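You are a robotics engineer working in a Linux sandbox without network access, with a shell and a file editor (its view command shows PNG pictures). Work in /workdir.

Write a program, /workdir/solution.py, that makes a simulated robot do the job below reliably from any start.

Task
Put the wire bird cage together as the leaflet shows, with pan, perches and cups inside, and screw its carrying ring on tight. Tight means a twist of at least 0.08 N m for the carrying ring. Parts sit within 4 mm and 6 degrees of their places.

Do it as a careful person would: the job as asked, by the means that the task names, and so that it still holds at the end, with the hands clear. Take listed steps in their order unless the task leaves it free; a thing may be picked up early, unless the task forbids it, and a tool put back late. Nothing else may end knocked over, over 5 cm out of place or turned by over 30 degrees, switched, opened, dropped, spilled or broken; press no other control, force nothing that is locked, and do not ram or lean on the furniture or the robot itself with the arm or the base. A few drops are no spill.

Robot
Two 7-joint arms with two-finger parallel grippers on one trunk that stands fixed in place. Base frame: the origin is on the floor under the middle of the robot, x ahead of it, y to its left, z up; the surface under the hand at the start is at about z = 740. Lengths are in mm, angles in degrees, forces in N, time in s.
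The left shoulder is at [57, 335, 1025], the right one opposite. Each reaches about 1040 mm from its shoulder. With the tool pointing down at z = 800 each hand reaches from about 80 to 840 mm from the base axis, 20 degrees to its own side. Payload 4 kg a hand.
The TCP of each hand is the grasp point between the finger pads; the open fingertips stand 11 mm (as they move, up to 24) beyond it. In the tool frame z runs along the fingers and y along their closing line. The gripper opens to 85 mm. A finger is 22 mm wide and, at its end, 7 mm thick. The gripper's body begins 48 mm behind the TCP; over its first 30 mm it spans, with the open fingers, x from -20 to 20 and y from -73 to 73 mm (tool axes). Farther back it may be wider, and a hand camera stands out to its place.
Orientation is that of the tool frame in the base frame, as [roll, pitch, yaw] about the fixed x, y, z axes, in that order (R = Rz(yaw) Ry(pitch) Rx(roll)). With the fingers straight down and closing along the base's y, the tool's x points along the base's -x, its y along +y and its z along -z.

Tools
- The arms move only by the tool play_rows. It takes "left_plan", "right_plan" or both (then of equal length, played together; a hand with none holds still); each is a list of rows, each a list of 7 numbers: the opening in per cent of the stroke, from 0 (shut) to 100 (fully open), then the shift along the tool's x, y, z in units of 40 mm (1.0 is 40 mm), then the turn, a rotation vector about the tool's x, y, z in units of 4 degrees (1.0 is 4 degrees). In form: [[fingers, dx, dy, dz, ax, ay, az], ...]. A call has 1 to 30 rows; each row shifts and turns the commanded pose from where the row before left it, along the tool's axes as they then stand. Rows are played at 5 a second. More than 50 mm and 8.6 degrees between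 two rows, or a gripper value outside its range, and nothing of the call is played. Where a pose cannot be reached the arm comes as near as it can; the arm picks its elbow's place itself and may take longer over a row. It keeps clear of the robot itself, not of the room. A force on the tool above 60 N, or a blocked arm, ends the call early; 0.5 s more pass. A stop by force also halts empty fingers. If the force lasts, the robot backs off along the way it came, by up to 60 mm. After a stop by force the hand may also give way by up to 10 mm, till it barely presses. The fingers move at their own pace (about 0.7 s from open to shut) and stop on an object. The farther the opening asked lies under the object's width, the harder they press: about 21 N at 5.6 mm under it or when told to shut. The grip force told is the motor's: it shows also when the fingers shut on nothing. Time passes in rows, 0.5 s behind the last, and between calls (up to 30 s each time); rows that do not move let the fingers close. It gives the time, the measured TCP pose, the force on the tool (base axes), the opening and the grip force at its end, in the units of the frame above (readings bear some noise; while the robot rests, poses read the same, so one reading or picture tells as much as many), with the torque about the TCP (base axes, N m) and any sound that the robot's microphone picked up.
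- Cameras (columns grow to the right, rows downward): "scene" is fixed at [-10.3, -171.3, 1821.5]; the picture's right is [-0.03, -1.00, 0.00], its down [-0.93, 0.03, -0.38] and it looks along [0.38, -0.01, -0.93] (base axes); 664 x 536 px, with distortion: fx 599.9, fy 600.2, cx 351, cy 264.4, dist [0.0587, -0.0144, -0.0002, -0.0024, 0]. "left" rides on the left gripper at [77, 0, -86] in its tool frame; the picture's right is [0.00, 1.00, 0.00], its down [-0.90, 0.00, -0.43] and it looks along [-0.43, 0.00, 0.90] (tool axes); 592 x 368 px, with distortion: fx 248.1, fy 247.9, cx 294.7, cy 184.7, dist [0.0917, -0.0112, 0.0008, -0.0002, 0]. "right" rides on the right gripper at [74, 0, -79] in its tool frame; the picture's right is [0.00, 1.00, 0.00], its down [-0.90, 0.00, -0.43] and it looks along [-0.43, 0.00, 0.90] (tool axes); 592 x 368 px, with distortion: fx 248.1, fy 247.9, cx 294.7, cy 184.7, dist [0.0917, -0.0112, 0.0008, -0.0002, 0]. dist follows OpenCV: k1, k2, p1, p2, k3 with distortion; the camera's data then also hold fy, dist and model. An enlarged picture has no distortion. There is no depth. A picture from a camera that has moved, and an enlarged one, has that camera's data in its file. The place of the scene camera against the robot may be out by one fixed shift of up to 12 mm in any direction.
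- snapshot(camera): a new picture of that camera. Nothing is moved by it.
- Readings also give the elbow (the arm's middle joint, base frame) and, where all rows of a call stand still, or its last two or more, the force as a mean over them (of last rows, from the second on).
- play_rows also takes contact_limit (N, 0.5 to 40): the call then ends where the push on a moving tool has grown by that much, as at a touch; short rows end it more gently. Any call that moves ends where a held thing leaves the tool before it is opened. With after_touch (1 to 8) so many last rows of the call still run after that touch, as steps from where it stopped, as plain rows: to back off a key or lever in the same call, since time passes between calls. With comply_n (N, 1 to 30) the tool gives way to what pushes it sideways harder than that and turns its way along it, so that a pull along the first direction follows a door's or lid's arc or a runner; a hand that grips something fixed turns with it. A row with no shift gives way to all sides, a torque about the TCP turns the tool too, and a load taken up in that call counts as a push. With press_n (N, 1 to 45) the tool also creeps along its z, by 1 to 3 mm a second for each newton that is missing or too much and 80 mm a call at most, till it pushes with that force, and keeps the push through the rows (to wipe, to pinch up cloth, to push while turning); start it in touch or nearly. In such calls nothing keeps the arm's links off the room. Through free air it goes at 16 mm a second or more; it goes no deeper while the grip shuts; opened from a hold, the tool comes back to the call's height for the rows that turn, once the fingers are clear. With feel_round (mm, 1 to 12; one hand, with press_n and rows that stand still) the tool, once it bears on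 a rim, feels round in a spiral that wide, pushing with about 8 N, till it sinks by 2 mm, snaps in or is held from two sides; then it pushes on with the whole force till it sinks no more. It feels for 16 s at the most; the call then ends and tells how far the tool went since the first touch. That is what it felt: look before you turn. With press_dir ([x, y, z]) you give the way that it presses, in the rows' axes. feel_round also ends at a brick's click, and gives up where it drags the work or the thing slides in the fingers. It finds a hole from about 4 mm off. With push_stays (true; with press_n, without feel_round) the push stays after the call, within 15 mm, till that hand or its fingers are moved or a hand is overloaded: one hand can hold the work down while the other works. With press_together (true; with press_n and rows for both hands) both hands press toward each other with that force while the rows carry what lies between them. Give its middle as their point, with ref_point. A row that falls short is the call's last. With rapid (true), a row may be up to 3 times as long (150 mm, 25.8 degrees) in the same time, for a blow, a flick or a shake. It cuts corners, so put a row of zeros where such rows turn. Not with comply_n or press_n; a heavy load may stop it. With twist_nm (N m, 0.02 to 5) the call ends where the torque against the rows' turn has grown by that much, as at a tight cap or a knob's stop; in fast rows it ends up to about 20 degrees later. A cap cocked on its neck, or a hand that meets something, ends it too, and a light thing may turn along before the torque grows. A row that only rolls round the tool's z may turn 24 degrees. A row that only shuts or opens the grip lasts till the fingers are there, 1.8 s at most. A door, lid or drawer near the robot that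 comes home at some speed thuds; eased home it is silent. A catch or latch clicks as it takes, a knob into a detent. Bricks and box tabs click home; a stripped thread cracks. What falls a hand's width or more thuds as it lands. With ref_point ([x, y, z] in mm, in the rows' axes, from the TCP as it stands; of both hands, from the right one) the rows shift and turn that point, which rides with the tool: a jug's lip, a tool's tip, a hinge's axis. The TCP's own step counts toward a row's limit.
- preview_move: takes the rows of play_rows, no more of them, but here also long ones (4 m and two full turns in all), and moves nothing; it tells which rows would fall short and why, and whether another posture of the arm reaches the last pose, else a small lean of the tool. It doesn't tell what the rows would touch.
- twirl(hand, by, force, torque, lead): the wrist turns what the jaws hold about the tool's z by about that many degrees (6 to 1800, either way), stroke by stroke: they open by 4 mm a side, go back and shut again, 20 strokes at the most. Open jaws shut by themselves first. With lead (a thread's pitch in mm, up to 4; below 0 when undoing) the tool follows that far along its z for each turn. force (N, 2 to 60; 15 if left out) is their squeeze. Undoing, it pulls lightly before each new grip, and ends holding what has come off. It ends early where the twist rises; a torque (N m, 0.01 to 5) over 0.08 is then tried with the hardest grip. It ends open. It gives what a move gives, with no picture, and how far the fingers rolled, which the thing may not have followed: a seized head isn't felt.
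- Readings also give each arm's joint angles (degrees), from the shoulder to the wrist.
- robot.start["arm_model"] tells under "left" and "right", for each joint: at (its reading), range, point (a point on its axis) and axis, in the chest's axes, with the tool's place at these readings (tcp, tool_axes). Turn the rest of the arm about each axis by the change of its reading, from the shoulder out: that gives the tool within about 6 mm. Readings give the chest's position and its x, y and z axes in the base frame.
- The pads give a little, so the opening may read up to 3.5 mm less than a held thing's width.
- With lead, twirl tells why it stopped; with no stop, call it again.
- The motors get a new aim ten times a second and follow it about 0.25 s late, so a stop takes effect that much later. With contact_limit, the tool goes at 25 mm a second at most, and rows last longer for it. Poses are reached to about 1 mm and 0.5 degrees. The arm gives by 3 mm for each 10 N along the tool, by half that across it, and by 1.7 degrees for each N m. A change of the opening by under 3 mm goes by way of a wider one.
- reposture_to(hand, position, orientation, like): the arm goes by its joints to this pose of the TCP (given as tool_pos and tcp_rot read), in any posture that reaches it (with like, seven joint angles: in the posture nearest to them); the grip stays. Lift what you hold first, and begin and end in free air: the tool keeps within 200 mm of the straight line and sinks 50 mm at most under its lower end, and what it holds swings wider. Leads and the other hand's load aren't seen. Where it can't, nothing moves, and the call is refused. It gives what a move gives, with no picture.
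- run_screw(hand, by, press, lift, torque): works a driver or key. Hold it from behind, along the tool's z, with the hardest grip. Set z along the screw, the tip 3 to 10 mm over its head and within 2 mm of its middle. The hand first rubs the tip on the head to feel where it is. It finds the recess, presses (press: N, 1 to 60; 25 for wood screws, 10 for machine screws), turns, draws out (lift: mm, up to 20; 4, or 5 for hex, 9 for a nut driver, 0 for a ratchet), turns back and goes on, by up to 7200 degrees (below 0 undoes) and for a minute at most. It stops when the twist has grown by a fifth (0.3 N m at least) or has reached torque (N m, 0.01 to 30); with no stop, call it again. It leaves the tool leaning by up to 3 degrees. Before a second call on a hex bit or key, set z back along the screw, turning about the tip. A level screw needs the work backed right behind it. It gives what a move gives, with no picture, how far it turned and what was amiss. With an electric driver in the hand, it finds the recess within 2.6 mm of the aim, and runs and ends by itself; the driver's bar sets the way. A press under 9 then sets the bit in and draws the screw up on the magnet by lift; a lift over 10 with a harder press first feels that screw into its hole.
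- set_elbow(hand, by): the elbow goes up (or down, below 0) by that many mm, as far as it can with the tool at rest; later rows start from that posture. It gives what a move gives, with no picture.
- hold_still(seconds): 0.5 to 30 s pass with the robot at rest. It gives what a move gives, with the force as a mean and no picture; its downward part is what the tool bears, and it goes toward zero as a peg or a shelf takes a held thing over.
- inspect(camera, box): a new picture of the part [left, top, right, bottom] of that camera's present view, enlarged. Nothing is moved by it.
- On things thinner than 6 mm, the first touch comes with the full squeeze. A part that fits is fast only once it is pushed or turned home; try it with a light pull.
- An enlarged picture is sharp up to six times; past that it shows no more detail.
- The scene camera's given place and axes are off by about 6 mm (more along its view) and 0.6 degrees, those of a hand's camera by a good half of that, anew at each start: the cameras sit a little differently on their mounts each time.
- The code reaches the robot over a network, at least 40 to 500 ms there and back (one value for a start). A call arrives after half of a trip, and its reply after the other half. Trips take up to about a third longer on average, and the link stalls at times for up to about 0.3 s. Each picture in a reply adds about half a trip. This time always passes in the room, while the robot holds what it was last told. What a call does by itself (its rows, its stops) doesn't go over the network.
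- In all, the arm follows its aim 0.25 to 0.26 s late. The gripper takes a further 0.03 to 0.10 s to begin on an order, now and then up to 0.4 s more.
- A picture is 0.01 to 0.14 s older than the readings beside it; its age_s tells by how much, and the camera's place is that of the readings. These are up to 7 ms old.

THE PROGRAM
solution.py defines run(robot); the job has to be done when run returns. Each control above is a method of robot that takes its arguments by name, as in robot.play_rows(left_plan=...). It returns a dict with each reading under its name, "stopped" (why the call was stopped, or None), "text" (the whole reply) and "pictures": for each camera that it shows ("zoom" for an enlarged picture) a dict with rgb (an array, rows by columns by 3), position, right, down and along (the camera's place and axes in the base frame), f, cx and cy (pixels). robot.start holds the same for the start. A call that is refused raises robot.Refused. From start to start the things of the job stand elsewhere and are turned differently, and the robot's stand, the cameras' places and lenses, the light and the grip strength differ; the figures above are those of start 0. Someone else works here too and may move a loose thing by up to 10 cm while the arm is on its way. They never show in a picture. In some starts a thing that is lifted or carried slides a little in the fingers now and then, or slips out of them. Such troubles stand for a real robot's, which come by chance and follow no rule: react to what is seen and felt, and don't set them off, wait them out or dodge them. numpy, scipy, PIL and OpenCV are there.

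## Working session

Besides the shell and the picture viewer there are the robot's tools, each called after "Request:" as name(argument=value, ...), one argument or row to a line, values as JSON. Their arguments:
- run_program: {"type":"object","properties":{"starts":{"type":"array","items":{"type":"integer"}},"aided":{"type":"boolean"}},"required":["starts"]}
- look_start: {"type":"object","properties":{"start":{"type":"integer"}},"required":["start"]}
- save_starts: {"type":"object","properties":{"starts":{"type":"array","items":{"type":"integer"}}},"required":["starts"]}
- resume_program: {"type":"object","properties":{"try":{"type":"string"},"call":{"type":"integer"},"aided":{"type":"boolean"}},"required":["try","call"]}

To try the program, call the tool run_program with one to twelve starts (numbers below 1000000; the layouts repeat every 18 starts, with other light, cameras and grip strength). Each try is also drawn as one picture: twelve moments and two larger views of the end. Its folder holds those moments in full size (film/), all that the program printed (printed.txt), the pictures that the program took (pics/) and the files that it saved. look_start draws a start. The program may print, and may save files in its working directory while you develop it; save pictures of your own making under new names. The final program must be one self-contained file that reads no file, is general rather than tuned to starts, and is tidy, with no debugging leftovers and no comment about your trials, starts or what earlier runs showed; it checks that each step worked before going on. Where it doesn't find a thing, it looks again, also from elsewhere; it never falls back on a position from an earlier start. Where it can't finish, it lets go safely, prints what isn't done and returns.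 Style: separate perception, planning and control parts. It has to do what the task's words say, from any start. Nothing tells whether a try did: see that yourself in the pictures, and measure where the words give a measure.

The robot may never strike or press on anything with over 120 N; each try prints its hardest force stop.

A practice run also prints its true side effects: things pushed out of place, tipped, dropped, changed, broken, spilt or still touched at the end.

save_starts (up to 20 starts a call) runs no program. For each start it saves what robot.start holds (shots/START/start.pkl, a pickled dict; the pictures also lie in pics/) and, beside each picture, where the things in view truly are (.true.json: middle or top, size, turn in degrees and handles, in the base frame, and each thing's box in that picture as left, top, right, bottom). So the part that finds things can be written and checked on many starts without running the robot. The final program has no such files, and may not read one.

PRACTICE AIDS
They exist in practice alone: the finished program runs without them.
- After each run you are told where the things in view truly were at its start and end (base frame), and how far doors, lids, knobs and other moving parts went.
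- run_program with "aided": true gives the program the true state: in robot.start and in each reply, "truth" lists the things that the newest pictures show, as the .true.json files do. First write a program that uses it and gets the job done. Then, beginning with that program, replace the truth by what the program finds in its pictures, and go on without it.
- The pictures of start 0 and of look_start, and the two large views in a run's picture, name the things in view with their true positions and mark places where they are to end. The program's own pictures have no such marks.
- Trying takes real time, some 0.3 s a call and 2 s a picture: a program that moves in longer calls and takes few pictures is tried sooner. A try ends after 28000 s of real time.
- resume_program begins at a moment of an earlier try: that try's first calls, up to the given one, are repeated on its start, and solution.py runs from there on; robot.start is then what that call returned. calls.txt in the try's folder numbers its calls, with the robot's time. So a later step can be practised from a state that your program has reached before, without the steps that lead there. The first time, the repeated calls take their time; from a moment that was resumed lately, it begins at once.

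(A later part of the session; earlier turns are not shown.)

```bash
cd /workdir; cat src/i_job.py
```

```text
# ----------------------------------------------------------------------------
# Control: taking parts and setting them into the cage
# ----------------------------------------------------------------------------

TIGHT = 0.2                             # N m, well over the twist that is asked for
RING_WEIGHT, ROOF_WEIGHT = 0.45, 1.3    # N


class Handler:
    """Carries out one plan. `origin` is a pose at which the part can be put down again."""

    def __init__(self, cell, plan):
        self.cell, self.plan, self.origin, self.setbacks = cell, plan, plan.part.pose @ plan.stance, 0
        self.arm, self.part, self.recipe = plan.arm, plan.part, plan.recipe

    def pick(self):
        """Takes the part from where it rests, or from the other hand."""
        cell, arm, part, grip = self.cell, self.arm, self.part, self.plan.grip
        part.pose, arm.clear_opening = part.pose @ self.plan.stance, grip.opening
        cell.travel(arm, standoff(arm, grip, part.pose @ grip.pose), opening=grip.opening)
        cell.refine(arm, part)
        goal = part.pose @ grip.pose
        arm.aim = arm.pose
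        arm.play(stride(arm.pose, goal @ shift(z=-POISE), step=25), grip.opening, comply_n=STIFF)
        arm.nudge(goal @ shift(z=-POISE), [(0, 0, 15)], min(1.5, (grip.opening - grip.width) / 6))
        if arm.feel(goal[:3, 3] - arm.pose[:3, 3], 4) and apart(arm.pose, goal)[0] > 6:
            raise Lost(part, "cannot be got at")
        if carry(goal, [0, 0, fingertip(grip.width)])[2] < lowest(part.shape, part.pose) + 3 and lean(part.pose) > 45:
            arm.press(2.5, [arm.aim] * 5)
        arm.grasp(part, grip.width)

    def lift(self):
        self.cell.back_off(self.arm)

    def look_at_load(self):
        """Corrects how the part lies in the hand, unless it is a wall that the hand's camera sees edge-on."""
        arm, shape = self.arm, self.part.shape
        if not shape.fittings or abs((inverse(arm.grip) @ arm.mount)[1, 3]) > 30:
            view = arm.look(carry(arm.held, shape.corners), 15)
            with contextlib.suppress(Trouble):
                self.cell.find_load(arm, [view], leeway((1.5, 0.7, 1.5, 1, 2, 1), inverse(arm.grip)))

    def offer(self):
        """Holds the part out for the other hand."""
        self.cell.travel(self.arm, self.plan.stage @ inverse(self.arm.grip))
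        self.look_at_load()
        self.part.pose = self.arm.held

    def let_go(self):
        arm = self.arm
        arm.release(self.plan.grip.opening)
        arm.slide(-STANDOFF * arm.pose[:3, 2])

    def put_down(self, pose):
        """Lowers the part till it stands at about that pose, and lets go."""
        arm = self.arm
        self.cell.travel(arm, shift(z=45) @ pose @ inverse(arm.grip))
        self.look_at_load()
        arm.nudge(shift(z=36) @ pose @ inverse(arm.grip), carry(arm.grip, self.recipe.spots), 1)
        if not arm.feel(-Z * 48, 2.5):
            raise Trouble(f"the {self.part.name} finds nothing to stand on")
        if self.part.shape.fittings and arm.held[2, 3] > pose[2, 3] + 15:
            arm.press(4, [arm.aim] * 3, feel_round=4)
        arm.press(2.5, [arm.aim] * 4)
        self.part.pose = shift(z=pose[2, 3] - arm.held[2, 3]) @ arm.held
        self.let_go()

    def seat_pose(self):
        return self.cell.base.pose @ self.plan.seat

    def height(self):
        """Of the held part over its seat."""
        return self.arm.held[2, 3] - self.seat_pose()[2, 3]

    def astray(self):
        """Whether a spot of the held part lies well beside its place."""
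        offsets = carry(self.arm.held, self.recipe.spots) - carry(self.seat_pose(), self.recipe.spots)
        return np.linalg.norm(offsets[:, :2], axis=1).max() > 3.5

    def line_up(self, height, tolerance):
        if self.awkward():
            raise Trouble(f"the {self.part.name} has slid in the fingers")
        goal = shift(z=height) @ self.seat_pose() @ inverse(self.arm.grip)
        self.arm.nudge(goal, carry(self.arm.grip, self.recipe.spots), tolerance)

    def post_watcher(self, unlike=None):
        """Brings the other hand to where it sees the part enter, if it can from well beside the direction `unlike`."""
        arm, place = self.arm, self.seat_pose()
        facing, entry = heading(place[:3, 0]), place @ shift(z=self.recipe.entry + 5)

        def liking(outward):
            sameness = 0 if unlike is None else max(32 - angle_between(outward, unlike), 0) / 5
            return (abs(wrapped(heading(outward) - facing, 180)) / 45 - 1.2) ** 2 + sameness

        elevations = (22, 28, 35) if self.part.shape in (ROOF, RING) else (35, 42, 28, 20)
        self.cell.face(arm.other, entry[:3, 3], (350, 320, 390, 430), elevations, liking,
                       [arm.pose, place @ inverse(arm.grip)], carry(entry, self.recipe.spots))

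    def measure(self):
        """Looks how the held part and the base lie."""
        cell, arm, shape = self.cell, self.arm, self.part.shape
        part_points, base_points = carry(arm.held, shape.corners), carry(cell.base.pose, BASE.corners)
        if self.recipe.watched:
            part_view = base_view = arm.other.look(np.vstack([part_points, base_points]))
        else:
            part_view, base_view = arm.look(part_points), arm.look(base_points)
        cell.find_load(arm, [part_view], leeway(self.recipe.slack, inverse(arm.grip)))
        cell.find_base([base_view], [(arm.held, shape)])

    def check_facing(self):
        """Makes sure that the held wall's hooks or rings are on its inner side."""
        arm, shape = self.arm, self.part.shape
        view = arm.other.look(np.vstack([carry(arm.held @ spin, shape.fittings.corners) for spin in spins(2)]), 5)
        front, back = both_ways([view], shape, arm.held, self.cell.obstacles())
        if back > max(front + 0.15, GOOD_FIT):
            arm.grip, self.origin = arm.grip @ turn(Z, 180), self.origin @ turn(Z, 180)
            raise Trouble(f"the {self.part.name} faces the wrong way")

    def close_views(self):
        """The other hand's views of the part's spots over their places, from two sides if it gets there."""
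        arm, watcher = self.arm, self.arm.other
        entry = self.seat_pose() @ shift(z=self.recipe.entry)

        def look():
            return [watcher.look([carry(arm.held, spot), carry(entry, spot)], 25) for spot in self.recipe.spots]

        views = look()
        with contextlib.suppress(NoWay):
            self.post_watcher(unlike=-(watcher.pose @ watcher.mount)[:3, 2])
            views += look()
        return views

    def triangulate(self):
        """Measures the part against the base from close by."""
        cell, arm, views = self.cell, self.arm, self.close_views()
        cell.find_load(arm, views, leeway((2, 2, 2, 0.6, 0.6, 0.6)))
        cell.find_base(views, [(arm.held, self.part.shape)])

    def awkward(self):
        """Whether the part has slid so far in the fingers that the hand cannot take it to its seat."""
        cell, arm = self.cell, self.arm
        if self.plan.seat is None or cell.base.pose is None or apart(inverse(arm.grip), self.plan.grip.pose)[1] < 5:
            return False
        hand = Mover(arm.reach, hand_shape(round(arm.gap)).skin, cell.obstacles(), cell.table)
        poses = [shift(z=height) @ self.seat_pose() @ inverse(arm.grip) for height in (0, 30, 60)]
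        return any(hand.room(pose) < 0 or np.isinf(arm.reach.strain(pose)) for pose in poses)

    def lower(self):
        """Takes the lined-up part down to its seat. Returns whether it got there."""
        arm, entry, slides = self.arm, self.recipe.entry, self.part.shape.fittings is not None
        touched = arm.feel(-Z * (self.height() - (entry - 12 if slides else 1)), 3)
        if touched and self.recipe.watched and self.height() > entry - 4:
            say("felt at", to_twist(inverse(self.seat_pose()) @ arm.held))
            arm.press(4, [arm.aim] * 3, feel_round=2)
            self.measure()
        if slides:
            if self.height() > entry - 5 or self.astray():
                return False
            arm.slide(-Z * (self.height() - 22))
            arm.feel(-Z * (self.height() - 2), 6)
        arm.press(4, [arm.aim] * 6)
        if self.recipe.proud <= self.height() < 15 or self.astray():
            self.measure()
        say("landed", to_twist(inverse(self.seat_pose()) @ arm.held), arm.force)
        return self.height() < self.recipe.proud and not self.astray()

    def leave(self):
        """Lets go of the part in its seat and takes the hand up out of the cage."""
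        arm, part, recipe = self.arm, self.part, self.recipe
        part.seat, part.pose = self.plan.seat, self.seat_pose()
        arm.slide(1.5 * Z)
        arm.release(self.plan.grip.width + recipe.release)
        height = self.cell.base.pose[2, 3] + POST_TOP + (60 if recipe.watched else 100)
        arm.slide(Z * max(height - arm.pose[2, 3], 45))

    def set_in(self):
        cell, arm, recipe, part = self.cell, self.arm, self.recipe, self.part
        clear = hover(recipe, self.plan.seat)
        ready = recipe.entry + 7 if recipe.watched else clear - 12
        for attempt in range(3):
            if attempt == 0 or recipe.peek:
                cell.travel(arm, shift(z=clear) @ self.seat_pose() @ inverse(arm.grip) @ shift(-recipe.peek))
            if attempt == 0 and recipe.watched:
                self.post_watcher()
            self.measure()
            if attempt == 0 and part.shape in (LONG_WALL, RINGED_WALL):
                self.check_facing()
            if recipe.watched:
                if self.height() > clear - 20:
                    self.line_up(clear - 15, 1.2 if part.shape is PAN else 2)
                if part.shape is PAN:
                    arm.feel(Z * (ready - self.height()), 3)
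                self.triangulate()
            self.line_up(ready, recipe.play)
            if self.lower():
                break
            say("stuck", to_twist(inverse(self.seat_pose()) @ arm.held))
            arm.slide(Z * (ready - self.height()))
        else:
            raise Trouble(f"the {part.name} does not go in")
        self.leave()


class PanHandler(Handler):
    """Nothing guides the pan. Once it stands it is looked at from above and, if need be, shifted to the middle."""

    def leave(self):
        for _ in range(2):
            held_at = self.arm.pose
            super().leave()
            offset = self.off_middle()
            if np.linalg.norm(offset) < 1.8:
                return
            self.shift_back(held_at, offset)
        super().leave()

    def off_middle(self):
        """How far the pan stands beside its place. A pan that does not show well there is left to the check."""
        cell = self.cell
        view = self.arm.look(carry(cell.base.pose, BASE.corners))
        cell.find_base([view])
        seat = self.seat_pose()
        fit = locate([view], PAN, seat, resting(seat, 3, 0.5, 0.3, 1.5), cell.obstacles(self.part))
        say("centre", round(fit.quality, 2), (fit.pose - seat)[:3, 3])
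        return (fit.pose - seat)[:3, 3] * (1, 1, 0) * (fit.quality >= SURE_FIT)

    def shift_back(self, held_at, offset):
        """Takes the pan again with the hand where it let go, and sets it down less that offset."""
        arm, pan, grip = self.arm, self.part, self.plan.grip
        pan.seat, pan.pose = None, shift(*offset) @ pan.pose
        arm.slide((held_at - arm.pose)[:3, 3] + POISE * Z, grip.opening)
        arm.nudge(shift(z=POISE) @ held_at, [(0, 0, 15)], 0.8)
        arm.feel((held_at - arm.pose)[:3, 3], 4)
        arm.grasp(pan, grip.width)
        arm.slide(3 * Z)
        arm.nudge(shift(*(3 * Z - offset)) @ held_at, [(0, 0, 0)], 0.5)
        arm.press(4, [arm.aim] * 6)


class RingHandler(Handler):
    """Screws the carrying ring onto the roof's stud. Once it has caught the thread, lifting it would lift the roof."""

    def on_stud(self):
        offset = (inverse(self.cell.one(ROOF).pose @ shift(z=HUB_TOP)) @ self.arm.held)[:3, 3]
        return np.hypot(*offset[:2]) < 6 and abs(offset[2]) < self.recipe.entry + 5

    def lift(self):
        if not self.on_stud():
            super().lift()

    def find_roof(self, views):
        """Corrects the cage's pose from views of its roof."""
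        roof = self.cell.one(ROOF)
        fit = locate(views, ROOF, roof.pose, resting(roof.pose, 2, 2, 0.2, 0.5), [(self.arm.held, RING)])
        if fit.quality < FAIR_FIT:
            raise Lost(self.cell.base)
        self.cell.set_base(fit.pose @ inverse(roof.seat))

    def over_stud(self):
        """Lines the ring up over the stud, turned so that the wrist has a half turn in hand."""
        cell, arm = self.cell, self.arm
        self.plan.seat = min(self.recipe.places[0], key=lambda seat: max(
            abs(arm.reach.roll(cell.base.pose @ seat @ turn(Z, -angle) @ inverse(arm.grip))) for angle in (0, 90, 180)))
        cell.travel(arm, shift(z=28) @ self.seat_pose() @ inverse(arm.grip))
        self.post_watcher()
        cell.find_base([arm.other.look(carry(cell.base.pose, BASE.corners))])
        views = self.close_views()
        cell.find_load(arm, views, leeway(self.recipe.slack, inverse(arm.grip)))
        self.find_roof(views)
        cell.park(arm.other)
        self.line_up(15, self.recipe.play)

    def start_thread(self):
        """Sets the ring on the stud and gives it a first half turn. If it has not sunk, it is tried with a light pull."""
        arm, sunk = self.arm, self.recipe.entry - 1.3
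        arm.feel(-Z * 14, 3)
        arm.press(5, [arm.aim] * 4)
        say("on stud", to_twist(inverse(self.seat_pose()) @ arm.held))
        if self.height() > sunk:
            arm.press(4, [arm.aim] * 3, feel_round=2)
        self.half_turn()
        if self.height() > sunk:
            arm.nudge(shift(z=4) @ arm.pose, [(0, 0, 0)], 2)
            if arm.weigh() < RING_WEIGHT + ROOF_WEIGHT / 2:
                raise Trouble("the carrying ring does not catch the thread")
            arm.feel(-Z * 8, 3)
        self.grip_anew(arm.held[:2, 3])

    def turned(self, angles):
        """Tool poses that turn the ring inward by these angles."""
        return [self.arm.aim @ self.arm.grip @ turn(Z, -angle) @ inverse(self.arm.grip) for angle in angles]

    def half_turn(self):
        """Turns the ring on by half a turn, or till it is tight. Returns whether it is."""
        arm, begun = self.arm, heading(self.arm.held[:3, 0])
        for _ in range(12):
            left = 180 - (begun - heading(arm.held[:3, 0]) + 20) % 360 + 20
            if arm.moment[2] >= TIGHT or (left < 8 and arm.moment[2] < TIGHT / 2):
                break
            if arm.moment[2] >= TIGHT / 2 or arm.press(5, self.turned(np.arange(left, 0, -8)[::-1]), twist_nm=0.15):
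                arm.press(5, self.turned((1, 2, 2, 2)))
        say("stroke", round(self.height(), 2), arm.force, arm.moment, arm.gap)
        return arm.moment[2] >= TIGHT

    def grip_anew(self, axis):
        """Lets go of the ring, rolls the wrist back by half a turn and takes the ring again from straight above."""
        arm, ring, grip = self.arm, self.part, self.plan.grip
        ring.pose = level(*axis, arm.held[2, 3], heading(arm.held[:3, 0]) + 180)
        arm.release(50)
        arm.play(self.turned(np.linspace(0, -180, 24)[1:]))
        arm.nudge(ring.pose @ grip.pose, [(0, 0, 15)], 1)
        arm.grasp(ring, grip.width)

    def tighten(self):
        axis, start = self.arm.held[:2, 3], self.height()
        for strokes in range(24):
            if self.half_turn() and self.height() < self.recipe.entry / 2:
                return
            if strokes > 5 and start - self.height() < 1:
                break
            self.grip_anew(axis)
        raise Trouble("the carrying ring does not run home")

    def set_in(self):
        arm, ring = self.arm, self.part
        if not self.on_stud():
            self.over_stud()
            self.start_thread()
        try:
            self.tighten()
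        finally:
            if arm.load:
                ring.pose = arm.held
                arm.release(40)
        ring.seat = inverse(self.cell.base.pose) @ ring.pose
        arm.slide(Z * 70)


class BaseHandler(Handler):
    """Drags the base over the table instead of lifting it."""

    def lift(self):
        try:
            self.arm.slide((self.plan.stage - self.arm.held)[:3, 3])
        finally:
            self.part.pose = self.arm.held
            self.let_go()
        raise Lost(self.part, "had to be drawn back within reach")


def handler_for(cell, plan):
    return {PAN: PanHandler, RING: RingHandler, BASE: BaseHandler}.get(plan.part.shape, Handler)(cell, plan)


# ----------------------------------------------------------------------------
# The job
# ----------------------------------------------------------------------------

MOST_SETBACKS = 9


class Job:
    """Goes through the leaflet's steps, checks each part and starts over with it after a setback."""

    def __init__(self, robot):
        self.cell = Cell(robot)
        self.scout, self.planner, self.handler = Scout(self.cell), Planner(self.cell), None

    def take(self, tasks):
        for _, part in tasks:
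            if part.pose is None:
                self.scout.find(part)
        self.handler = handler_for(self.cell, self.planner.haul() or self.planner.choose(tasks))
        self.handler.pick()
        self.handler.lift()

    def hand_over(self):
        giver = self.handler
        giver.offer()
        plan = self.planner.takeover(giver.recipe, giver.part, giver.part.pose, giver.arm, giver.arm.pose)
        if not np.isfinite(plan.cost):
            raise NoWay(f"the other hand cannot take the {plan.part.name}")
        taker = handler_for(self.cell, plan)
        taker.pick()
        self.handler, taker.origin = taker, self.planner.refuge(plan.part, plan.arm)
        giver.let_go()

    def deliver(self):
        handler, plan = self.handler, self.handler.plan
        if plan.seat is not None:
            handler.set_in()
        elif plan.grip.aloft:
            self.hand_over()
        else:
            handler.put_down(plan.stage)

    def check(self):
        """Makes sure that the part which was just let go sits in its place."""
        cell, handler, part = self.cell, self.handler, self.handler.part
        arm = handler.arm.other if handler.recipe.watched and part.shape is not PAN else handler.arm
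        corners = carry(part.pose, part.shape.corners)

        # Nothing but its weight holds the pan, so it has to be measured; the others are either in or out.
        spread, aside, enough = ((4, 0.5, 0.3, 2), 2.8, 0.75) if part.shape is PAN else ((1.5, 2, 1, 1), 3.8, FAIR_FIT)

        def sits(views):
            fit = locate(views, part.shape, part.pose, resting(part.pose, *spread), cell.obstacles(part))
            offset = fit.pose[:3, 3] - part.pose[:3, 3]
            say("check", part.name, round(fit.quality, 2), to_twist(inverse(part.pose) @ fit.pose))
            return (fit.quality >= enough and np.hypot(*offset[:2]) < aside and abs(offset[2]) < 5
                    and apart(fit.pose, part.pose)[1] < 5)

        views = [] if handler.recipe.watched else [arm.look(corners)]
        if part.shape is not RING:
            views.append(arm.look(np.vstack([corners, carry(cell.base.pose, BASE.corners)])))
        if not ((part.shape is RING or cell.sees_base(views[-1:])) and sits(views)):
            close, wide = self.scout.study([corners, carry(cell.base.pose, BASE.corners)], 350)
            cell.find_base(wide)
            if not sits(close):
                part.seat = None
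                raise Lost(part, "does not sit in its place")
        self.handler = None

    def recover(self):
        """Gets the hands clear. A part that keeps giving trouble is put down, to be taken in another way."""
        cell, handler = self.cell, self.handler
        for arm in sorted(cell.arms, key=lambda arm: arm.load is not None):
            if arm.load is None and arm.gap < arm.clear_opening - 2:
                arm.fingers(arm.clear_opening)
            cell.back_off(arm)
        if handler and handler.arm.load:
            handler.setbacks += 1
            if handler.setbacks > 2:
                self.planner.shun(handler.plan, 1.5)
            if handler.setbacks > 2 or handler.awkward():
                handler.put_down(handler.origin)

    def advance(self, tasks):
        if self.cell.base.pose is None:
            self.scout.find(self.cell.base)
        elif self.handler and self.handler.arm.load:
            self.deliver()
        elif self.handler and self.handler.part.seat is not None:
            self.check()
        else:
            self.handler = None
            self.take(tasks)

    def persist(self, action, finished):
        """Repeats an action till its aim is reached, recovering from what goes wrong."""
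        setbacks, troubled = 0, False
        while not finished():
            try:
                if troubled:
                    troubled = False
                    self.recover()
                action()
            except Trouble as trouble:
                print(f"Setback: {trouble}.")
                setbacks, troubled = setbacks + 1, True
                if setbacks > MOST_SETBACKS:
                    raise
                if self.handler and not self.handler.arm.load:
                    self.planner.shun(self.handler.plan, 0.4 if isinstance(trouble, Lost) else 1.5)

    def step(self, *recipes):
        def tasks():
            return [(recipe, part) for recipe in recipes for part in self.cell.all(recipe.shape) if part.seat is None]
        self.persist(lambda: self.advance(tasks()), lambda: not tasks() and self.handler is None)

    def assemble(self):
        cell = self.cell
        for arm in cell.arms:
            arm.calibrate()
        self.persist(self.scout.survey, lambda: self.scout.surveyed)
        self.step(pan_recipe())
        self.step(wall_recipe(LONG_WALL, (0, 2)))
        self.step(*map(wall_recipe, (DOOR_WALL, RINGED_WALL), self.planner.ends()))
        self.step(perch_recipe())
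        self.step(cup_recipe(cell.one(RINGED_WALL).seat))
        self.step(roof_recipe())
        self.step(ring_recipe())

    def stand_down(self):
        """Puts down what is still held and takes the hands away."""
        for arm in self.cell.arms:
            if arm.load:
                with contextlib.suppress(Trouble):
                    self.cell.back_off(arm)
                    self.handler.put_down(self.handler.origin)
            with contextlib.suppress(Trouble):
                self.cell.back_off(arm)
                self.cell.park(arm)


def run(robot):
    job = Job(robot)
    try:
        job.assemble()
    except Trouble as trouble:
        left = [thing.name for thing in job.cell.things if thing.seat is None and thing.shape not in (BASE, RACK, LEAFLET)]
        print(f"Giving up because {trouble}. Not fitted: {', '.join(left) or 'nothing, but the last check is open'}.")
    job.stand_down()
```

Request:
run_program(
  starts=[163,164,170,161,148,171],
)

```text
start 163: the program ran to its end; ended at 267 s after 127 calls; force stops 0; side effects: none; picture: runs/042_start163/film.png
truly, at the start (base frame, mm): cage base middle [532.0, -153.0, 818.0], turned -174.0 degrees; tin pan middle [377.0, -385.0, 758.0], turned -90.0 degrees; cage roof middle [550.0, -395.0, 791.0], turned -90.0 degrees; long cage wall middle [604.0, 208.0, 819.0], turned -95.0 degrees; long cage wall middle [534.0, 214.0, 819.0], turned -95.0 degrees; ringed cage wall middle [457.0, 222.0, 817.0], turned -95.0 degrees; cage door wall middle [361.0, 231.0, 819.0], turned -95.0 degrees; wooden perch middle [381.0, 121.0, 764.0], turned -95.0 degrees; blue feed cup middle [341.0, -618.0, 756.0], turned -104.0 degrees; wooden perch middle [377.0, 78.0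, 764.0], turned -95.0 degrees; blue feed cup middle [365.0, -529.0, 765.0], turned -165.0 degrees; carrying ring middle [651.0, -609.0, 765.0], turned 166.0 degrees; parts board middle [467.0, 185.0, 755.0], turned -95.0 degrees; leaflet middle [795.0, -148.0, 873.0], turned -89.0 degrees; parts board middle [475.0, -420.0, 744.0], turned -90.0 degrees
truly, at the end (base frame, mm): cage base middle [532.0, -154.0, 818.0], turned -174.0 degrees; tin pan middle [530.0, -154.0, 763.0], turned -173.0 degrees; cage roof middle [550.0, -395.0, 791.0], turned -90.0 degrees; long cage wall middle [604.0, 208.0, 819.0], turned -95.0 degrees; long cage wall middle [534.0, 214.0, 819.0], turned -95.0 degrees; ringed cage wall middle [457.0, 222.0, 817.0], turned -95.0 degrees; cage door wall middle [361.0, 231.0, 819.0], turned -95.0 degrees; wooden perch middle [381.0, 121.0, 764.0], turned -95.0 degrees; blue feed cup middle [341.0, -618.0, 756.0], turned -104.0 degrees; wooden perch middle [377.0, 78.0, 764.0], turned -95.0 degrees; blue feed cup middle [365.0, -529.0, 765.0], turned -165.0 degrees; carrying ring middle [651.0, -609.0, 765.0], turned 166.0 degrees; parts board middle [475.0, -420.0, 744.0], turned -90.0 degrees
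Setback: the pan in the right hand cannot be made out.
off [0.3 3.  0. ]
off [-0.9  1.   0. ]

start 164: the program ran to its end; ended at 249 s after 115 calls; force stops 0; side effects: none; picture: runs/042_start164/film.png
truly, at the start (base frame, mm): cage base middle [449.0, -84.0, 818.0], turned -91.0 degrees; tin pan middle [342.0, -364.0, 758.0], turned -85.0 degrees; cage roof middle [575.0, -454.0, 789.0], turned 76.0 degrees; long cage wall middle [577.0, 297.0, 819.0], turned -88.0 degrees; long cage wall middle [507.0, 294.0, 819.0], turned -88.0 degrees; ringed cage wall middle [290.0, 5.0, 761.0], turned 85.0 degrees; cage door wall middle [334.0, 288.0, 819.0], turned -88.0 degrees; wooden perch middle [368.0, 182.0, 764.0], turned -88.0 degrees; blue feed cup middle [292.0, -159.0, 756.0], turned 20.0 degrees; wooden perch middle [369.0, 139.0, 764.0], turned -88.0 degrees; blue feed cup middle [391.0, -616.0, 756.0], turned 124.0 degrees; carrying ring middle [306.0, -546.0, 774.0], turned 23.0 degrees; leaflet middle [764.0, -27.0, 873.0], turned -90.0 degrees; parts board middle [445.0, 257.0, 755.0], turned -88.0 degrees; parts board middle [443.0, -390.0, 744.0], turned -85.0 degrees
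truly, at the end (base frame, mm): cage base middle [449.0, -83.0, 818.0], turned -91.0 degrees; tin pan middle [451.0, -85.0, 763.0], turned -92.0 degrees; cage roof middle [575.0, -454.0, 789.0], turned 76.0 degrees; long cage wall middle [577.0, 297.0, 819.0], turned -88.0 degrees; long cage wall middle [507.0, 294.0, 819.0], turned -88.0 degrees; ringed cage wall middle [290.0, 5.0, 761.0], turned 85.0 degrees; cage door wall middle [334.0, 288.0, 819.0], turned -88.0 degrees; wooden perch middle [368.0, 182.0, 764.0], turned -88.0 degrees; blue feed cup middle [292.0, -159.0, 756.0], turned 20.0 degrees; wooden perch middle [369.0, 139.0, 764.0], turned -88.0 degrees; blue feed cup middle [391.0, -616.0, 756.0], turned 124.0 degrees; carrying ring middle [306.0, -546.0, 774.0], turned 23.0 degrees; parts board middle [443.0, -390.0, 744.0], turned -85.0 degrees
off [-4.2  1.6  0. ]
off [ 1.1 -0.6  0. ]

start 170: the program ran to its end; ended at 228 s after 116 calls; force stops 0; side effects: none; picture: runs/042_start170/film.png
truly, at the start (base frame, mm): cage base middle [463.0, -165.0, 818.0], turned 169.0 degrees; tin pan middle [346.0, -440.0, 758.0], turned -93.0 degrees; cage roof middle [518.0, -460.0, 791.0], turned -93.0 degrees; long cage wall middle [550.0, 177.0, 819.0], turned -82.0 degrees; long cage wall middle [481.0, 168.0, 819.0], turned -82.0 degrees; ringed cage wall middle [404.0, 158.0, 817.0], turned -82.0 degrees; cage door wall middle [309.0, 145.0, 819.0], turned -82.0 degrees; wooden perch middle [353.0, 43.0, 764.0], turned -82.0 degrees; blue feed cup middle [245.0, -566.0, 756.0], turned -23.0 degrees; wooden perch middle [358.0, 1.0, 764.0], turned -82.0 degrees; blue feed cup middle [387.0, -648.0, 756.0], turned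 55.0 degrees; carrying ring middle [436.0, -706.0, 765.0], turned 39.0 degrees; parts board middle [423.0, 125.0, 755.0], turned -82.0 degrees; leaflet middle [770.0, -184.0, 873.0], turned -94.0 degrees
truly, at the end (base frame, mm): cage base middle [463.0, -165.0, 818.0], turned 169.0 degrees; tin pan middle [462.0, -165.0, 763.0], turned -11.0 degrees; cage roof middle [518.0, -460.0, 791.0], turned -93.0 degrees; long cage wall middle [550.0, 177.0, 819.0], turned -82.0 degrees; long cage wall middle [481.0, 168.0, 819.0], turned -82.0 degrees; ringed cage wall middle [404.0, 158.0, 817.0], turned -82.0 degrees; cage door wall middle [309.0, 145.0, 819.0], turned -82.0 degrees; wooden perch middle [353.0, 43.0, 764.0], turned -82.0 degrees; blue feed cup middle [245.0, -566.0, 756.0], turned -23.0 degrees; wooden perch middle [358.0, 1.0, 764.0], turned -82.0 degrees; blue feed cup middle [387.0, -648.0, 756.0], turned 55.0 degrees; carrying ring middle [436.0, -706.0, 765.0], turned 39.0 degrees; parts board middle [442.0, -481.0, 744.0], turned -93.0 degrees
off [ 0.9 -2.6 -0. ]
off [-0.6  0.4 -0. ]

start 161: the program ran to its end; ended at 196 s after 98 calls; force stops 0; side effects: none; picture: runs/042_start161/film.png
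truly, at the start (base frame, mm): cage base middle [568.0, -165.0, 818.0], turned -88.0 degrees; tin pan middle [427.0, -435.0, 758.0], turned -90.0 degrees; cage roof middle [600.0, -445.0, 791.0], turned -90.0 degrees; long cage wall middle [650.0, 162.0, 819.0], turned -88.0 degrees; long cage wall middle [580.0, 160.0, 819.0], turned -88.0 degrees; ringed cage wall middle [502.0, 158.0, 817.0], turned -88.0 degrees; cage door wall middle [406.0, 155.0, 819.0], turned -88.0 degrees; wooden perch middle [440.0, 49.0, 764.0], turned -88.0 degrees; blue feed cup middle [623.0, -664.0, 756.0], turned -63.0 degrees; wooden perch middle [441.0, 6.0, 764.0], turned -88.0 degrees; blue feed cup middle [404.0, -249.0, 756.0], turned 29.0 degrees; carrying ring middle [432.0, -649.0, 765.0], turned -37.0 degrees; parts board middle [518.0, 123.0, 755.0], turned -88.0 degrees; parts board middle [525.0, -470.0, 744.0], turned -90.0 degrees
truly, at the end (base frame, mm): cage base middle [568.0, -165.0, 818.0], turned -88.0 degrees; tin pan middle [571.0, -164.0, 763.0], turned -88.0 degrees; cage roof middle [600.0, -445.0, 791.0], turned -90.0 degrees; long cage wall middle [650.0, 162.0, 819.0], turned -88.0 degrees; long cage wall middle [580.0, 160.0, 819.0], turned -88.0 degrees; ringed cage wall middle [502.0, 158.0, 817.0], turned -88.0 degrees; cage door wall middle [406.0, 155.0, 819.0], turned -88.0 degrees; wooden perch middle [440.0, 49.0, 764.0], turned -88.0 degrees; blue feed cup middle [623.0, -664.0, 756.0], turned -63.0 degrees; wooden perch middle [441.0, 6.0, 764.0], turned -88.0 degrees; blue feed cup middle [404.0, -249.0, 756.0], turned 29.0 degrees; carrying ring middle [432.0, -649.0, 765.0], turned -37.0 degrees; parts board middle [525.0, -470.0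, 744.0], turned -90.0 degrees
off [ 1.7 -0.3 -0. ]

start 148: the program ran to its end; ended at 256 s after 111 calls; force stops 0; side effects: none; picture: runs/042_start148/film.png
truly, at the start (base frame, mm): cage base middle [543.0, -194.0, 818.0], turned -174.0 degrees; tin pan middle [330.0, -371.0, 758.0], turned 91.0 degrees; cage roof middle [632.0, -503.0, 791.0], turned 169.0 degrees; long cage wall middle [609.0, 117.0, 819.0], turned -99.0 degrees; long cage wall middle [540.0, 127.0, 819.0], turned -99.0 degrees; ringed cage wall middle [463.0, 139.0, 817.0], turned -99.0 degrees; cage door wall middle [368.0, 153.0, 819.0], turned -99.0 degrees; wooden perch middle [382.0, 43.0, 764.0], turned -99.0 degrees; blue feed cup middle [289.0, -600.0, 757.0], turned 91.0 degrees; wooden perch middle [376.0, 0.0, 764.0], turned -99.0 degrees; blue feed cup middle [602.0, -697.0, 756.0], turned -79.0 degrees; carrying ring middle [388.0, -723.0, 765.0], turned 158.0 degrees; parts board middle [472.0, 102.0, 755.0], turned -99.0 degrees; parts board middle [475.0, -470.0, 744.0], turned -90.0 degrees; leaflet middle [817.0, -132.0, 873.0], turned -91.0 degrees
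truly, at the end (base frame, mm): cage base middle [543.0, -193.0, 818.0], turned -175.0 degrees; tin pan middle [544.0, -193.0, 763.0], turned -173.0 degrees; cage roof middle [632.0, -503.0, 791.0], turned 169.0 degrees; long cage wall middle [609.0, 117.0, 819.0], turned -99.0 degrees; long cage wall middle [540.0, 127.0, 819.0], turned -99.0 degrees; ringed cage wall middle [463.0, 139.0, 817.0], turned -99.0 degrees; cage door wall middle [368.0, 153.0, 819.0], turned -99.0 degrees; wooden perch middle [382.0, 43.0, 764.0], turned -99.0 degrees; blue feed cup middle [289.0, -600.0, 757.0], turned 91.0 degrees; wooden perch middle [376.0, 0.0, 764.0], turned -99.0 degrees; blue feed cup middle [602.0, -697.0, 756.0], turned -79.0 degrees; carrying ring middle [388.0, -723.0, 765.0], turned 158.0 degrees; parts board middle [475.0, -470.0, 744.0], turned -90.0 degrees
off [-6.1  0.6 -0. ]
off [ 0.2  0.5 -0. ]

start 171: the program ran to its end; ended at 245 s after 109 calls; force stops 0; side effects: none; picture: runs/042_start171/film.png
truly, at the start (base frame, mm): cage base middle [540.0, -184.0, 818.0], turned 83.0 degrees; tin pan middle [379.0, -445.0, 758.0], turned -91.0 degrees; cage roof middle [552.0, -459.0, 791.0], turned -91.0 degrees; long cage wall middle [623.0, 141.0, 819.0], turned -95.0 degrees; long cage wall middle [553.0, 147.0, 819.0], turned -95.0 degrees; ringed cage wall middle [475.0, 153.0, 817.0], turned -95.0 degrees; cage door wall middle [380.0, 161.0, 819.0], turned -95.0 degrees; wooden perch middle [401.0, 51.0, 764.0], turned -95.0 degrees; blue feed cup middle [282.0, -580.0, 757.0], turned -123.0 degrees; wooden perch middle [398.0, 9.0, 764.0], turned -95.0 degrees; blue feed cup middle [349.0, -680.0, 756.0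], turned 152.0 degrees; carrying ring middle [536.0, -623.0, 774.0], turned -177.0 degrees; parts board middle [487.0, 117.0, 755.0], turned -95.0 degrees; parts board middle [476.0, -482.0, 744.0], turned -91.0 degrees; leaflet middle [825.0, -177.0, 873.0], turned -90.0 degrees
truly, at the end (base frame, mm): cage base middle [540.0, -184.0, 818.0], turned 83.0 degrees; tin pan middle [539.0, -183.0, 763.0], turned -97.0 degrees; cage roof middle [552.0, -459.0, 791.0], turned -91.0 degrees; long cage wall middle [623.0, 141.0, 819.0], turned -95.0 degrees; long cage wall middle [553.0, 147.0, 819.0], turned -95.0 degrees; ringed cage wall middle [475.0, 153.0, 817.0], turned -95.0 degrees; cage door wall middle [380.0, 161.0, 819.0], turned -95.0 degrees; wooden perch middle [401.0, 51.0, 764.0], turned -95.0 degrees; blue feed cup middle [282.0, -580.0, 757.0], turned -123.0 degrees; wooden perch middle [398.0, 9.0, 764.0], turned -95.0 degrees; blue feed cup middle [349.0, -680.0, 756.0], turned 152.0 degrees; carrying ring middle [536.0, -623.0, 774.0], turned -177.0 degrees; parts board middle [476.0, -482.0, 744.0], turned -91.0 degrees
off [-2.1 -0.3 -0. ]
off [ 0.1  1.2 -0. ]
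```

```bash
cd /workdir; for s in 163 164 170 161 148 171; do echo == $s; grep -E "^(##|!!|  fit)" runs/042_start$s/log.txt | grep -v "## thing" | tail -n 16 | cut -c1-210; done
```

```text
== 163
  fit 55 BASE q=0.84 n=600 [ 531.9  -153.22  742.15] yaw 6.65 lean 0.14 moved [-0.18 -0.24  0.06  0.09 -0.09  0.22] ['v032_c91l']
  fit 56 PAN q=0.97 n=812 [ 527.86 -154.63  769.49] yaw 5.39 lean 0.88 moved [-2.79 -1.11  0.36  0.66 -0.06 -1.17] ['v033_c94l', 'v034_c95l', 'v035_c99l', 'v036_c100l']
  fit 57 BASE q=0.99 n=1944 [ 531.37 -153.27  741.86] yaw 6.55 lean 0.01 moved [-0.54  0.01 -0.29  0.06  0.12 -0.1 ] ['v033_c94l', 'v034_c95l', 'v035_c99l', 'v036_c100l']
## landed [ 0.45  2.79  0.33 -0.04 -0.15 -0.1 ] [-0.2 -0.3  4.5]
  fit 58 BASE q=0.86 n=600 [ 531.39 -153.34  741.89] yaw 6.59 lean 0.21 moved [ 0.02 -0.07  0.02 -0.09 -0.17  0.04] ['v037_c108r']
  fit 59 PAN q=0.96 n=142 [ 531.61 -150.31  756.44] yaw 6.43 lean 0.39 moved [ 0.61  2.96  0.56  0.36  0.47 -0.17] ['v037_c108r']
## centre 0.96 [0.27 3.01 0.55]
!! off [0.3 3.  0. ]
  fit 60 BASE q=0.85 n=600 [ 531.4  -153.38  742.08] yaw 6.60 lean 0.28 moved [ 0.   -0.04  0.19 -0.03 -0.07  0.  ] ['v038_c121r']
  fit 61 PAN q=0.97 n=142 [ 530.46 -152.32  756.72] yaw 6.50 lean 0.30 moved [-0.75  1.12  0.65  0.36  0.44 -0.1 ] ['v038_c121r']
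## centre 0.97 [-0.88  1.03  0.64]
!! off [-0.9  1.   0. ]
  fit 62 BASE q=0.87 n=600 [ 531.48 -153.24  742.37] yaw 6.62 lean 0.31 moved [ 0.1   0.12  0.29  0.02 -0.04  0.02] ['v039_c122r']
  fit 63 PAN q=0.97 n=144 [ 530.59 -152.2   756.97] yaw 6.46 lean 0.31 moved [-0.69  1.11  0.6   0.32  0.52 -0.16] ['v039_c122r']
## check pan 0.97 [-0.69  1.11  0.6   0.32  0.52 -0.16]
## DONE call 122 t 256.1 real 442
== 164
## felt at [-0.25 -2.4  12.16 -0.07  0.25  0.1 ]
  fit 67 PAN q=0.92 n=84 [444.44 -82.75 757.82] yaw -93.21 lean 2.45 moved [-1.68 -1.96  2.05 -1.79  1.74 -1.23] ['v034_c92l']
  fit 68 BASE q=0.84 n=600 [448.66 -82.57 741.44] yaw 88.97 lean 0.03 moved [ 0.92  0.46 -0.07  0.03 -0.06 -0.07] ['v034_c92l']
## landed [ 0.15 -3.93  2.37 -1.82 -1.66 -2.21] [-0.1  0.7  2. ]
  fit 69 BASE q=0.97 n=600 [449.69 -83.54 741.76] yaw 88.79 lean 0.19 moved [-0.95 -1.04  0.32 -0.2  -0.02 -0.18] ['v035_c97r']
  fit 70 PAN q=0.98 n=130 [445.49 -81.97 755.96] yaw -92.26 lean 0.25 moved [-1.49 -4.18  0.22 -0.1  -0.29 -1.05] ['v035_c97r']
## centre 0.98 [-4.15  1.58  0.2 ]
!! off [-4.2  1.6  0. ]
  fit 71 BASE q=0.98 n=600 [449.54 -83.32 741.76] yaw 88.76 lean 0.09 moved [ 0.21  0.16  0.01  0.09  0.04 -0.04] ['v036_c109r']
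  fit 72 PAN q=0.95 n=132 [450.59 -83.96 756.03] yaw -92.42 lean 0.24 moved [ 0.61  1.09  0.27  0.01 -0.22 -1.18] ['v036_c109r']
## centre 0.95 [ 1.08 -0.63  0.27]
!! off [ 1.1 -0.6  0. ]
  fit 73 BASE q=0.96 n=600 [449.57 -83.11 742.19] yaw 88.77 lean 0.11 moved [ 0.22 -0.03  0.42 -0.02 -0.03  0.01] ['v037_c110r']
  fit 74 PAN q=0.98 n=131 [450.63 -83.72 756.4 ] yaw -92.34 lean 0.32 moved [ 0.59  1.1   0.22 -0.02 -0.34 -1.11] ['v037_c110r']
## check pan 0.98 [ 0.59  1.1   0.22 -0.02 -0.34 -1.11]
## DONE call 110 t 237.4 real 454
== 170
  fit 43 BASE q=0.82 n=600 [ 464.26 -164.21  742.18] yaw 169.44 lean 0.19 moved [-0.42 -1.39  1.16 -0.08  0.08  0.09] ['v029_c76l']
  fit 44 PAN q=0.98 n=570 [ 461.51 -164.16  768.03] yaw -12.38 lean 0.58 moved [-2.7   1.35 -1.49 -0.38  0.13 -1.52] ['v030_c80l', 'v031_c81l', 'v032_c85l', 'v033_c86l']
  fit 45 BASE q=0.99 n=1161 [ 464.1  -165.28  740.15] yaw 169.84 lean 0.05 moved [-0.04  1.09 -2.03  0.03 -0.14  0.4 ] ['v030_c80l', 'v031_c81l', 'v032_c85l', 'v033_c86l']
## landed [ 0.26 -1.81 -0.15 -0.04  0.08  0.08] [-0.7 -0.5  3.4]
  fit 46 BASE q=0.80 n=600 [ 463.28 -165.13  740.87] yaw 169.35 lean 0.10 moved [ 0.84 -0.01  0.72  0.05  0.04 -0.49] ['v034_c100r']
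  fit 47 PAN q=0.96 n=157 [ 464.17 -167.71  754.37] yaw -10.36 lean 0.35 moved [ 1.38 -2.38 -0.5   0.36 -0.08  0.29] ['v034_c100r']
## centre 0.96 [ 0.91 -2.6  -0.49]
!! off [ 0.9 -2.6 -0. ]
  fit 48 BASE q=0.82 n=600 [ 463.35 -165.45  741.26] yaw 169.38 lean 0.18 moved [-0.13  0.3   0.39  0.12 -0.04  0.03] ['v035_c110r']
  fit 49 PAN q=0.97 n=156 [ 462.77 -165.05  754.39] yaw -10.54 lean 0.41 moved [-0.63  0.25 -0.87  0.58 -0.01  0.08] ['v035_c110r']
## centre 0.97 [-0.57  0.36 -0.87]
!! off [-0.6  0.4 -0. ]
  fit 50 BASE q=0.81 n=600 [ 463.56 -165.13  741.12] yaw 169.37 lean 0.14 moved [-0.15 -0.35 -0.14 -0.03 -0.05 -0.01] ['v036_c111r']
  fit 51 PAN q=0.89 n=157 [ 463.01 -164.86  754.62] yaw -10.70 lean 0.48 moved [-0.59  0.13 -0.49  0.61  0.13 -0.08] ['v036_c111r']
## check pan 0.89 [-0.59  0.13 -0.49  0.61  0.13 -0.08]
## DONE call 111 t 215.1 real 373
== 161
  fit 35 RING q=0.74 n=395 [ 432.84 -649.34  742.69] yaw 121.84 lean 0.31 moved [ 0.   -1.68  3.61 -0.05 -0.31  3.14] ['v024_c57r', 'v025_c60r']
## plan pan right grip 1 cost 0.88 from [ 427.37 -435.58  749.54] yaw 90.29 lean 1.11 to [ 0.  0. 14.] yaw 0.00 lean 0.00
  fit 36 PAN q=0.96 n=182 [ 426.85 -434.77  752.04] yaw 90.21 lean 0.53 moved [ 0.79  0.56  2.5  -0.45 -0.63 -0.07] ['v026_c63r']
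  fit 37 PAN q=0.99 n=137 [ 567.63 -168.38  916.19] yaw 92.31 lean 1.14 moved [-2.37  0.3  -3.56  1.22  0.07 -0.1 ] ['v027_c73l']
  fit 38 BASE q=0.90 n=600 [ 567.87 -163.86  741.54] yaw 92.25 lean 0.14 moved [ 1.31  0.45  0.06 -0.01 -0.17 -0.13] ['v027_c73l']
  fit 39 PAN q=0.97 n=544 [ 568.17 -162.2   768.19] yaw 92.22 lean 0.54 moved [ 1.22 -0.17 -0.54  0.32  0.12 -0.09] ['v028_c76l', 'v029_c77l', 'v030_c80l', 'v031_c81l']
  fit 40 BASE q=0.88 n=1889 [ 569.2  -164.54  741.16] yaw 92.17 lean 0.23 moved [-0.73 -1.29 -0.39 -0.08 -0.1  -0.09] ['v028_c76l', 'v029_c77l', 'v030_c80l', 'v031_c81l']
## landed [ 0.02 -3.04 -0.37  0.38  0.17  0.05] [0.4 0.8 2.7]
  fit 41 BASE q=0.94 n=600 [ 569.09 -164.47  741.51] yaw 92.18 lean 0.36 moved [ 0.07  0.1   0.35 -0.13  0.18  0.02] ['v032_c92r']
  fit 42 PAN q=0.99 n=154 [ 570.68 -164.72  754.  ] yaw 92.24 lean 0.24 moved [-0.33 -1.66 -1.52  0.15  0.03  0.05] ['v032_c92r']
## centre 0.99 [ 1.68 -0.27 -1.51]
!! off [ 1.7 -0.3 -0. ]
  fit 43 BASE q=0.93 n=600 [ 569.47 -164.36  741.96] yaw 92.20 lean 0.46 moved [ 0.09 -0.39  0.45 -0.1   0.03  0.02] ['v033_c93r']
  fit 44 PAN q=0.98 n=155 [ 571.14 -164.53  754.3 ] yaw 92.24 lean 0.43 moved [-0.26 -1.76 -1.68  0.03 -0.02  0.04] ['v033_c93r']
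## check pan 0.98 [-0.26 -1.76 -1.68  0.03 -0.02  0.04]
## DONE call 93 t 185.5 real 351
== 148
  fit 38 BASE q=0.93 n=600 [ 544.12 -193.84  741.9 ] yaw 5.67 lean 0.10 moved [ 1.58  0.87  0.23 -0.02  0.16  0.26] ['v027_c72l']
  fit 39 PAN q=0.98 n=538 [ 551.41 -198.31  765.02] yaw 5.60 lean 1.13 moved [ 6.57 -4.32 -4.58 -0.72  0.54 -0.4 ] ['v028_c75l', 'v029_c76l', 'v030_c80l', 'v031_c81l']
  fit 40 BASE q=0.88 n=1074 [ 543.13 -194.23  740.2 ] yaw 5.72 lean 0.49 moved [-1.03 -0.29 -1.7  -0.29  0.41  0.05] ['v028_c75l', 'v029_c76l', 'v030_c80l', 'v031_c81l']
## landed [ 0.52 -3.52 -2.75 -0.66  0.27 -0.11] [-1.9  0.   5.7]
  fit 41 BASE q=0.83 n=600 [ 542.77 -194.16  740.79] yaw 5.22 lean 0.93 moved [-0.36  0.11  0.59 -0.42  0.17 -0.5 ] ['v032_c90r']
  fit 42 PAN q=1.00 n=157 [ 536.81 -193.31  754.39] yaw 6.40 lean 0.62 moved [-5.98  1.2  -0.43  0.66  0.1   1.18] ['v032_c90r']
## centre 1.0 [-6.06  0.65 -0.39]
!! off [-6.1  0.6 -0. ]
  fit 43 BASE q=0.89 n=600 [ 541.96 -194.28  740.26] yaw 5.25 lean 0.71 moved [-0.81 -0.04 -0.54  0.22 -0.07  0.03] ['v033_c103r']
  fit 44 PAN q=1.00 n=154 [ 542.29 -193.6   753.57] yaw 6.62 lean 0.60 moved [ 0.29  0.52 -0.68  0.53  0.17  1.37] ['v033_c103r']
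## centre 1.0 [ 0.24  0.54 -0.69]
!! off [ 0.2  0.5 -0. ]
  fit 45 BASE q=0.92 n=600 [ 541.99 -194.21  740.4 ] yaw 5.28 lean 0.64 moved [ 0.03  0.07  0.14  0.05 -0.06  0.03] ['v034_c104r']
  fit 46 PAN q=0.98 n=155 [ 542.26 -193.48  754.09] yaw 6.64 lean 0.55 moved [ 0.25  0.57 -0.3   0.45  0.17  1.36] ['v034_c104r']
## check pan 0.98 [ 0.25  0.57 -0.3   0.45  0.17  1.36]
## DONE call 104 t 232.5 real 371
== 171
  fit 50 BASE q=0.83 n=600 [ 539.86 -183.13  741.02] yaw 83.00 lean 0.27 moved [ 1.72  0.22 -0.67  0.11 -0.21  0.37] ['v027_c71l']
  fit 51 PAN q=0.99 n=597 [ 542.07 -188.17  765.99] yaw -96.80 lean 1.23 moved [ 4.03  2.3  -1.34  0.87  0.57  0.15] ['v028_c74l', 'v029_c75l', 'v030_c79l', 'v031_c80l']
  fit 52 BASE q=0.96 n=1754 [ 539.36 -183.47  741.11] yaw 82.92 lean 0.20 moved [-0.4   0.46  0.1   0.22 -0.04 -0.08] ['v028_c74l', 'v029_c75l', 'v030_c79l', 'v031_c80l']
## landed [-0.72 -1.24  0.4   0.14  0.48  0.33] [-0.5 -0.2  3.5]
  fit 53 BASE q=0.91 n=600 [ 540.21 -185.23  740.97] yaw 82.80 lean 0.28 moved [-1.65 -1.06 -0.14 -0.26  0.32 -0.12] ['v032_c92r']
  fit 54 PAN q=0.97 n=144 [ 538.04 -185.47  754.53] yaw -97.48 lean 0.48 moved [ 0.53 -2.06 -0.43 -0.39  0.58 -0.28] ['v032_c92r']
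## centre 0.97 [-2.11 -0.27 -0.44]
!! off [-2.1 -0.3 -0. ]
  fit 55 BASE q=0.90 n=600 [ 540.72 -184.83  741.15] yaw 82.80 lean 0.35 moved [ 0.46 -0.46  0.18 -0.05  0.04 -0.01] ['v033_c103r']
  fit 56 PAN q=0.96 n=144 [ 540.76 -183.63  754.73] yaw -97.56 lean 0.50 moved [-1.16 -0.05 -0.42 -0.49  0.63 -0.35] ['v033_c103r']
## centre 0.96 [ 0.1   1.16 -0.42]
!! off [ 0.1  1.2 -0. ]
  fit 57 BASE q=0.90 n=600 [ 540.93 -184.83  741.49] yaw 82.80 lean 0.39 moved [ 0.03 -0.21  0.34 -0.04  0.01  0.01] ['v034_c104r']
  fit 58 PAN q=0.97 n=145 [ 541.   -183.62  755.19] yaw -97.53 lean 0.48 moved [-1.17  0.   -0.3  -0.45  0.64 -0.33] ['v034_c104r']
## check pan 0.97 [-1.17  0.   -0.3  -0.45  0.64 -0.33]
## DONE call 104 t 229.7 real 392
```

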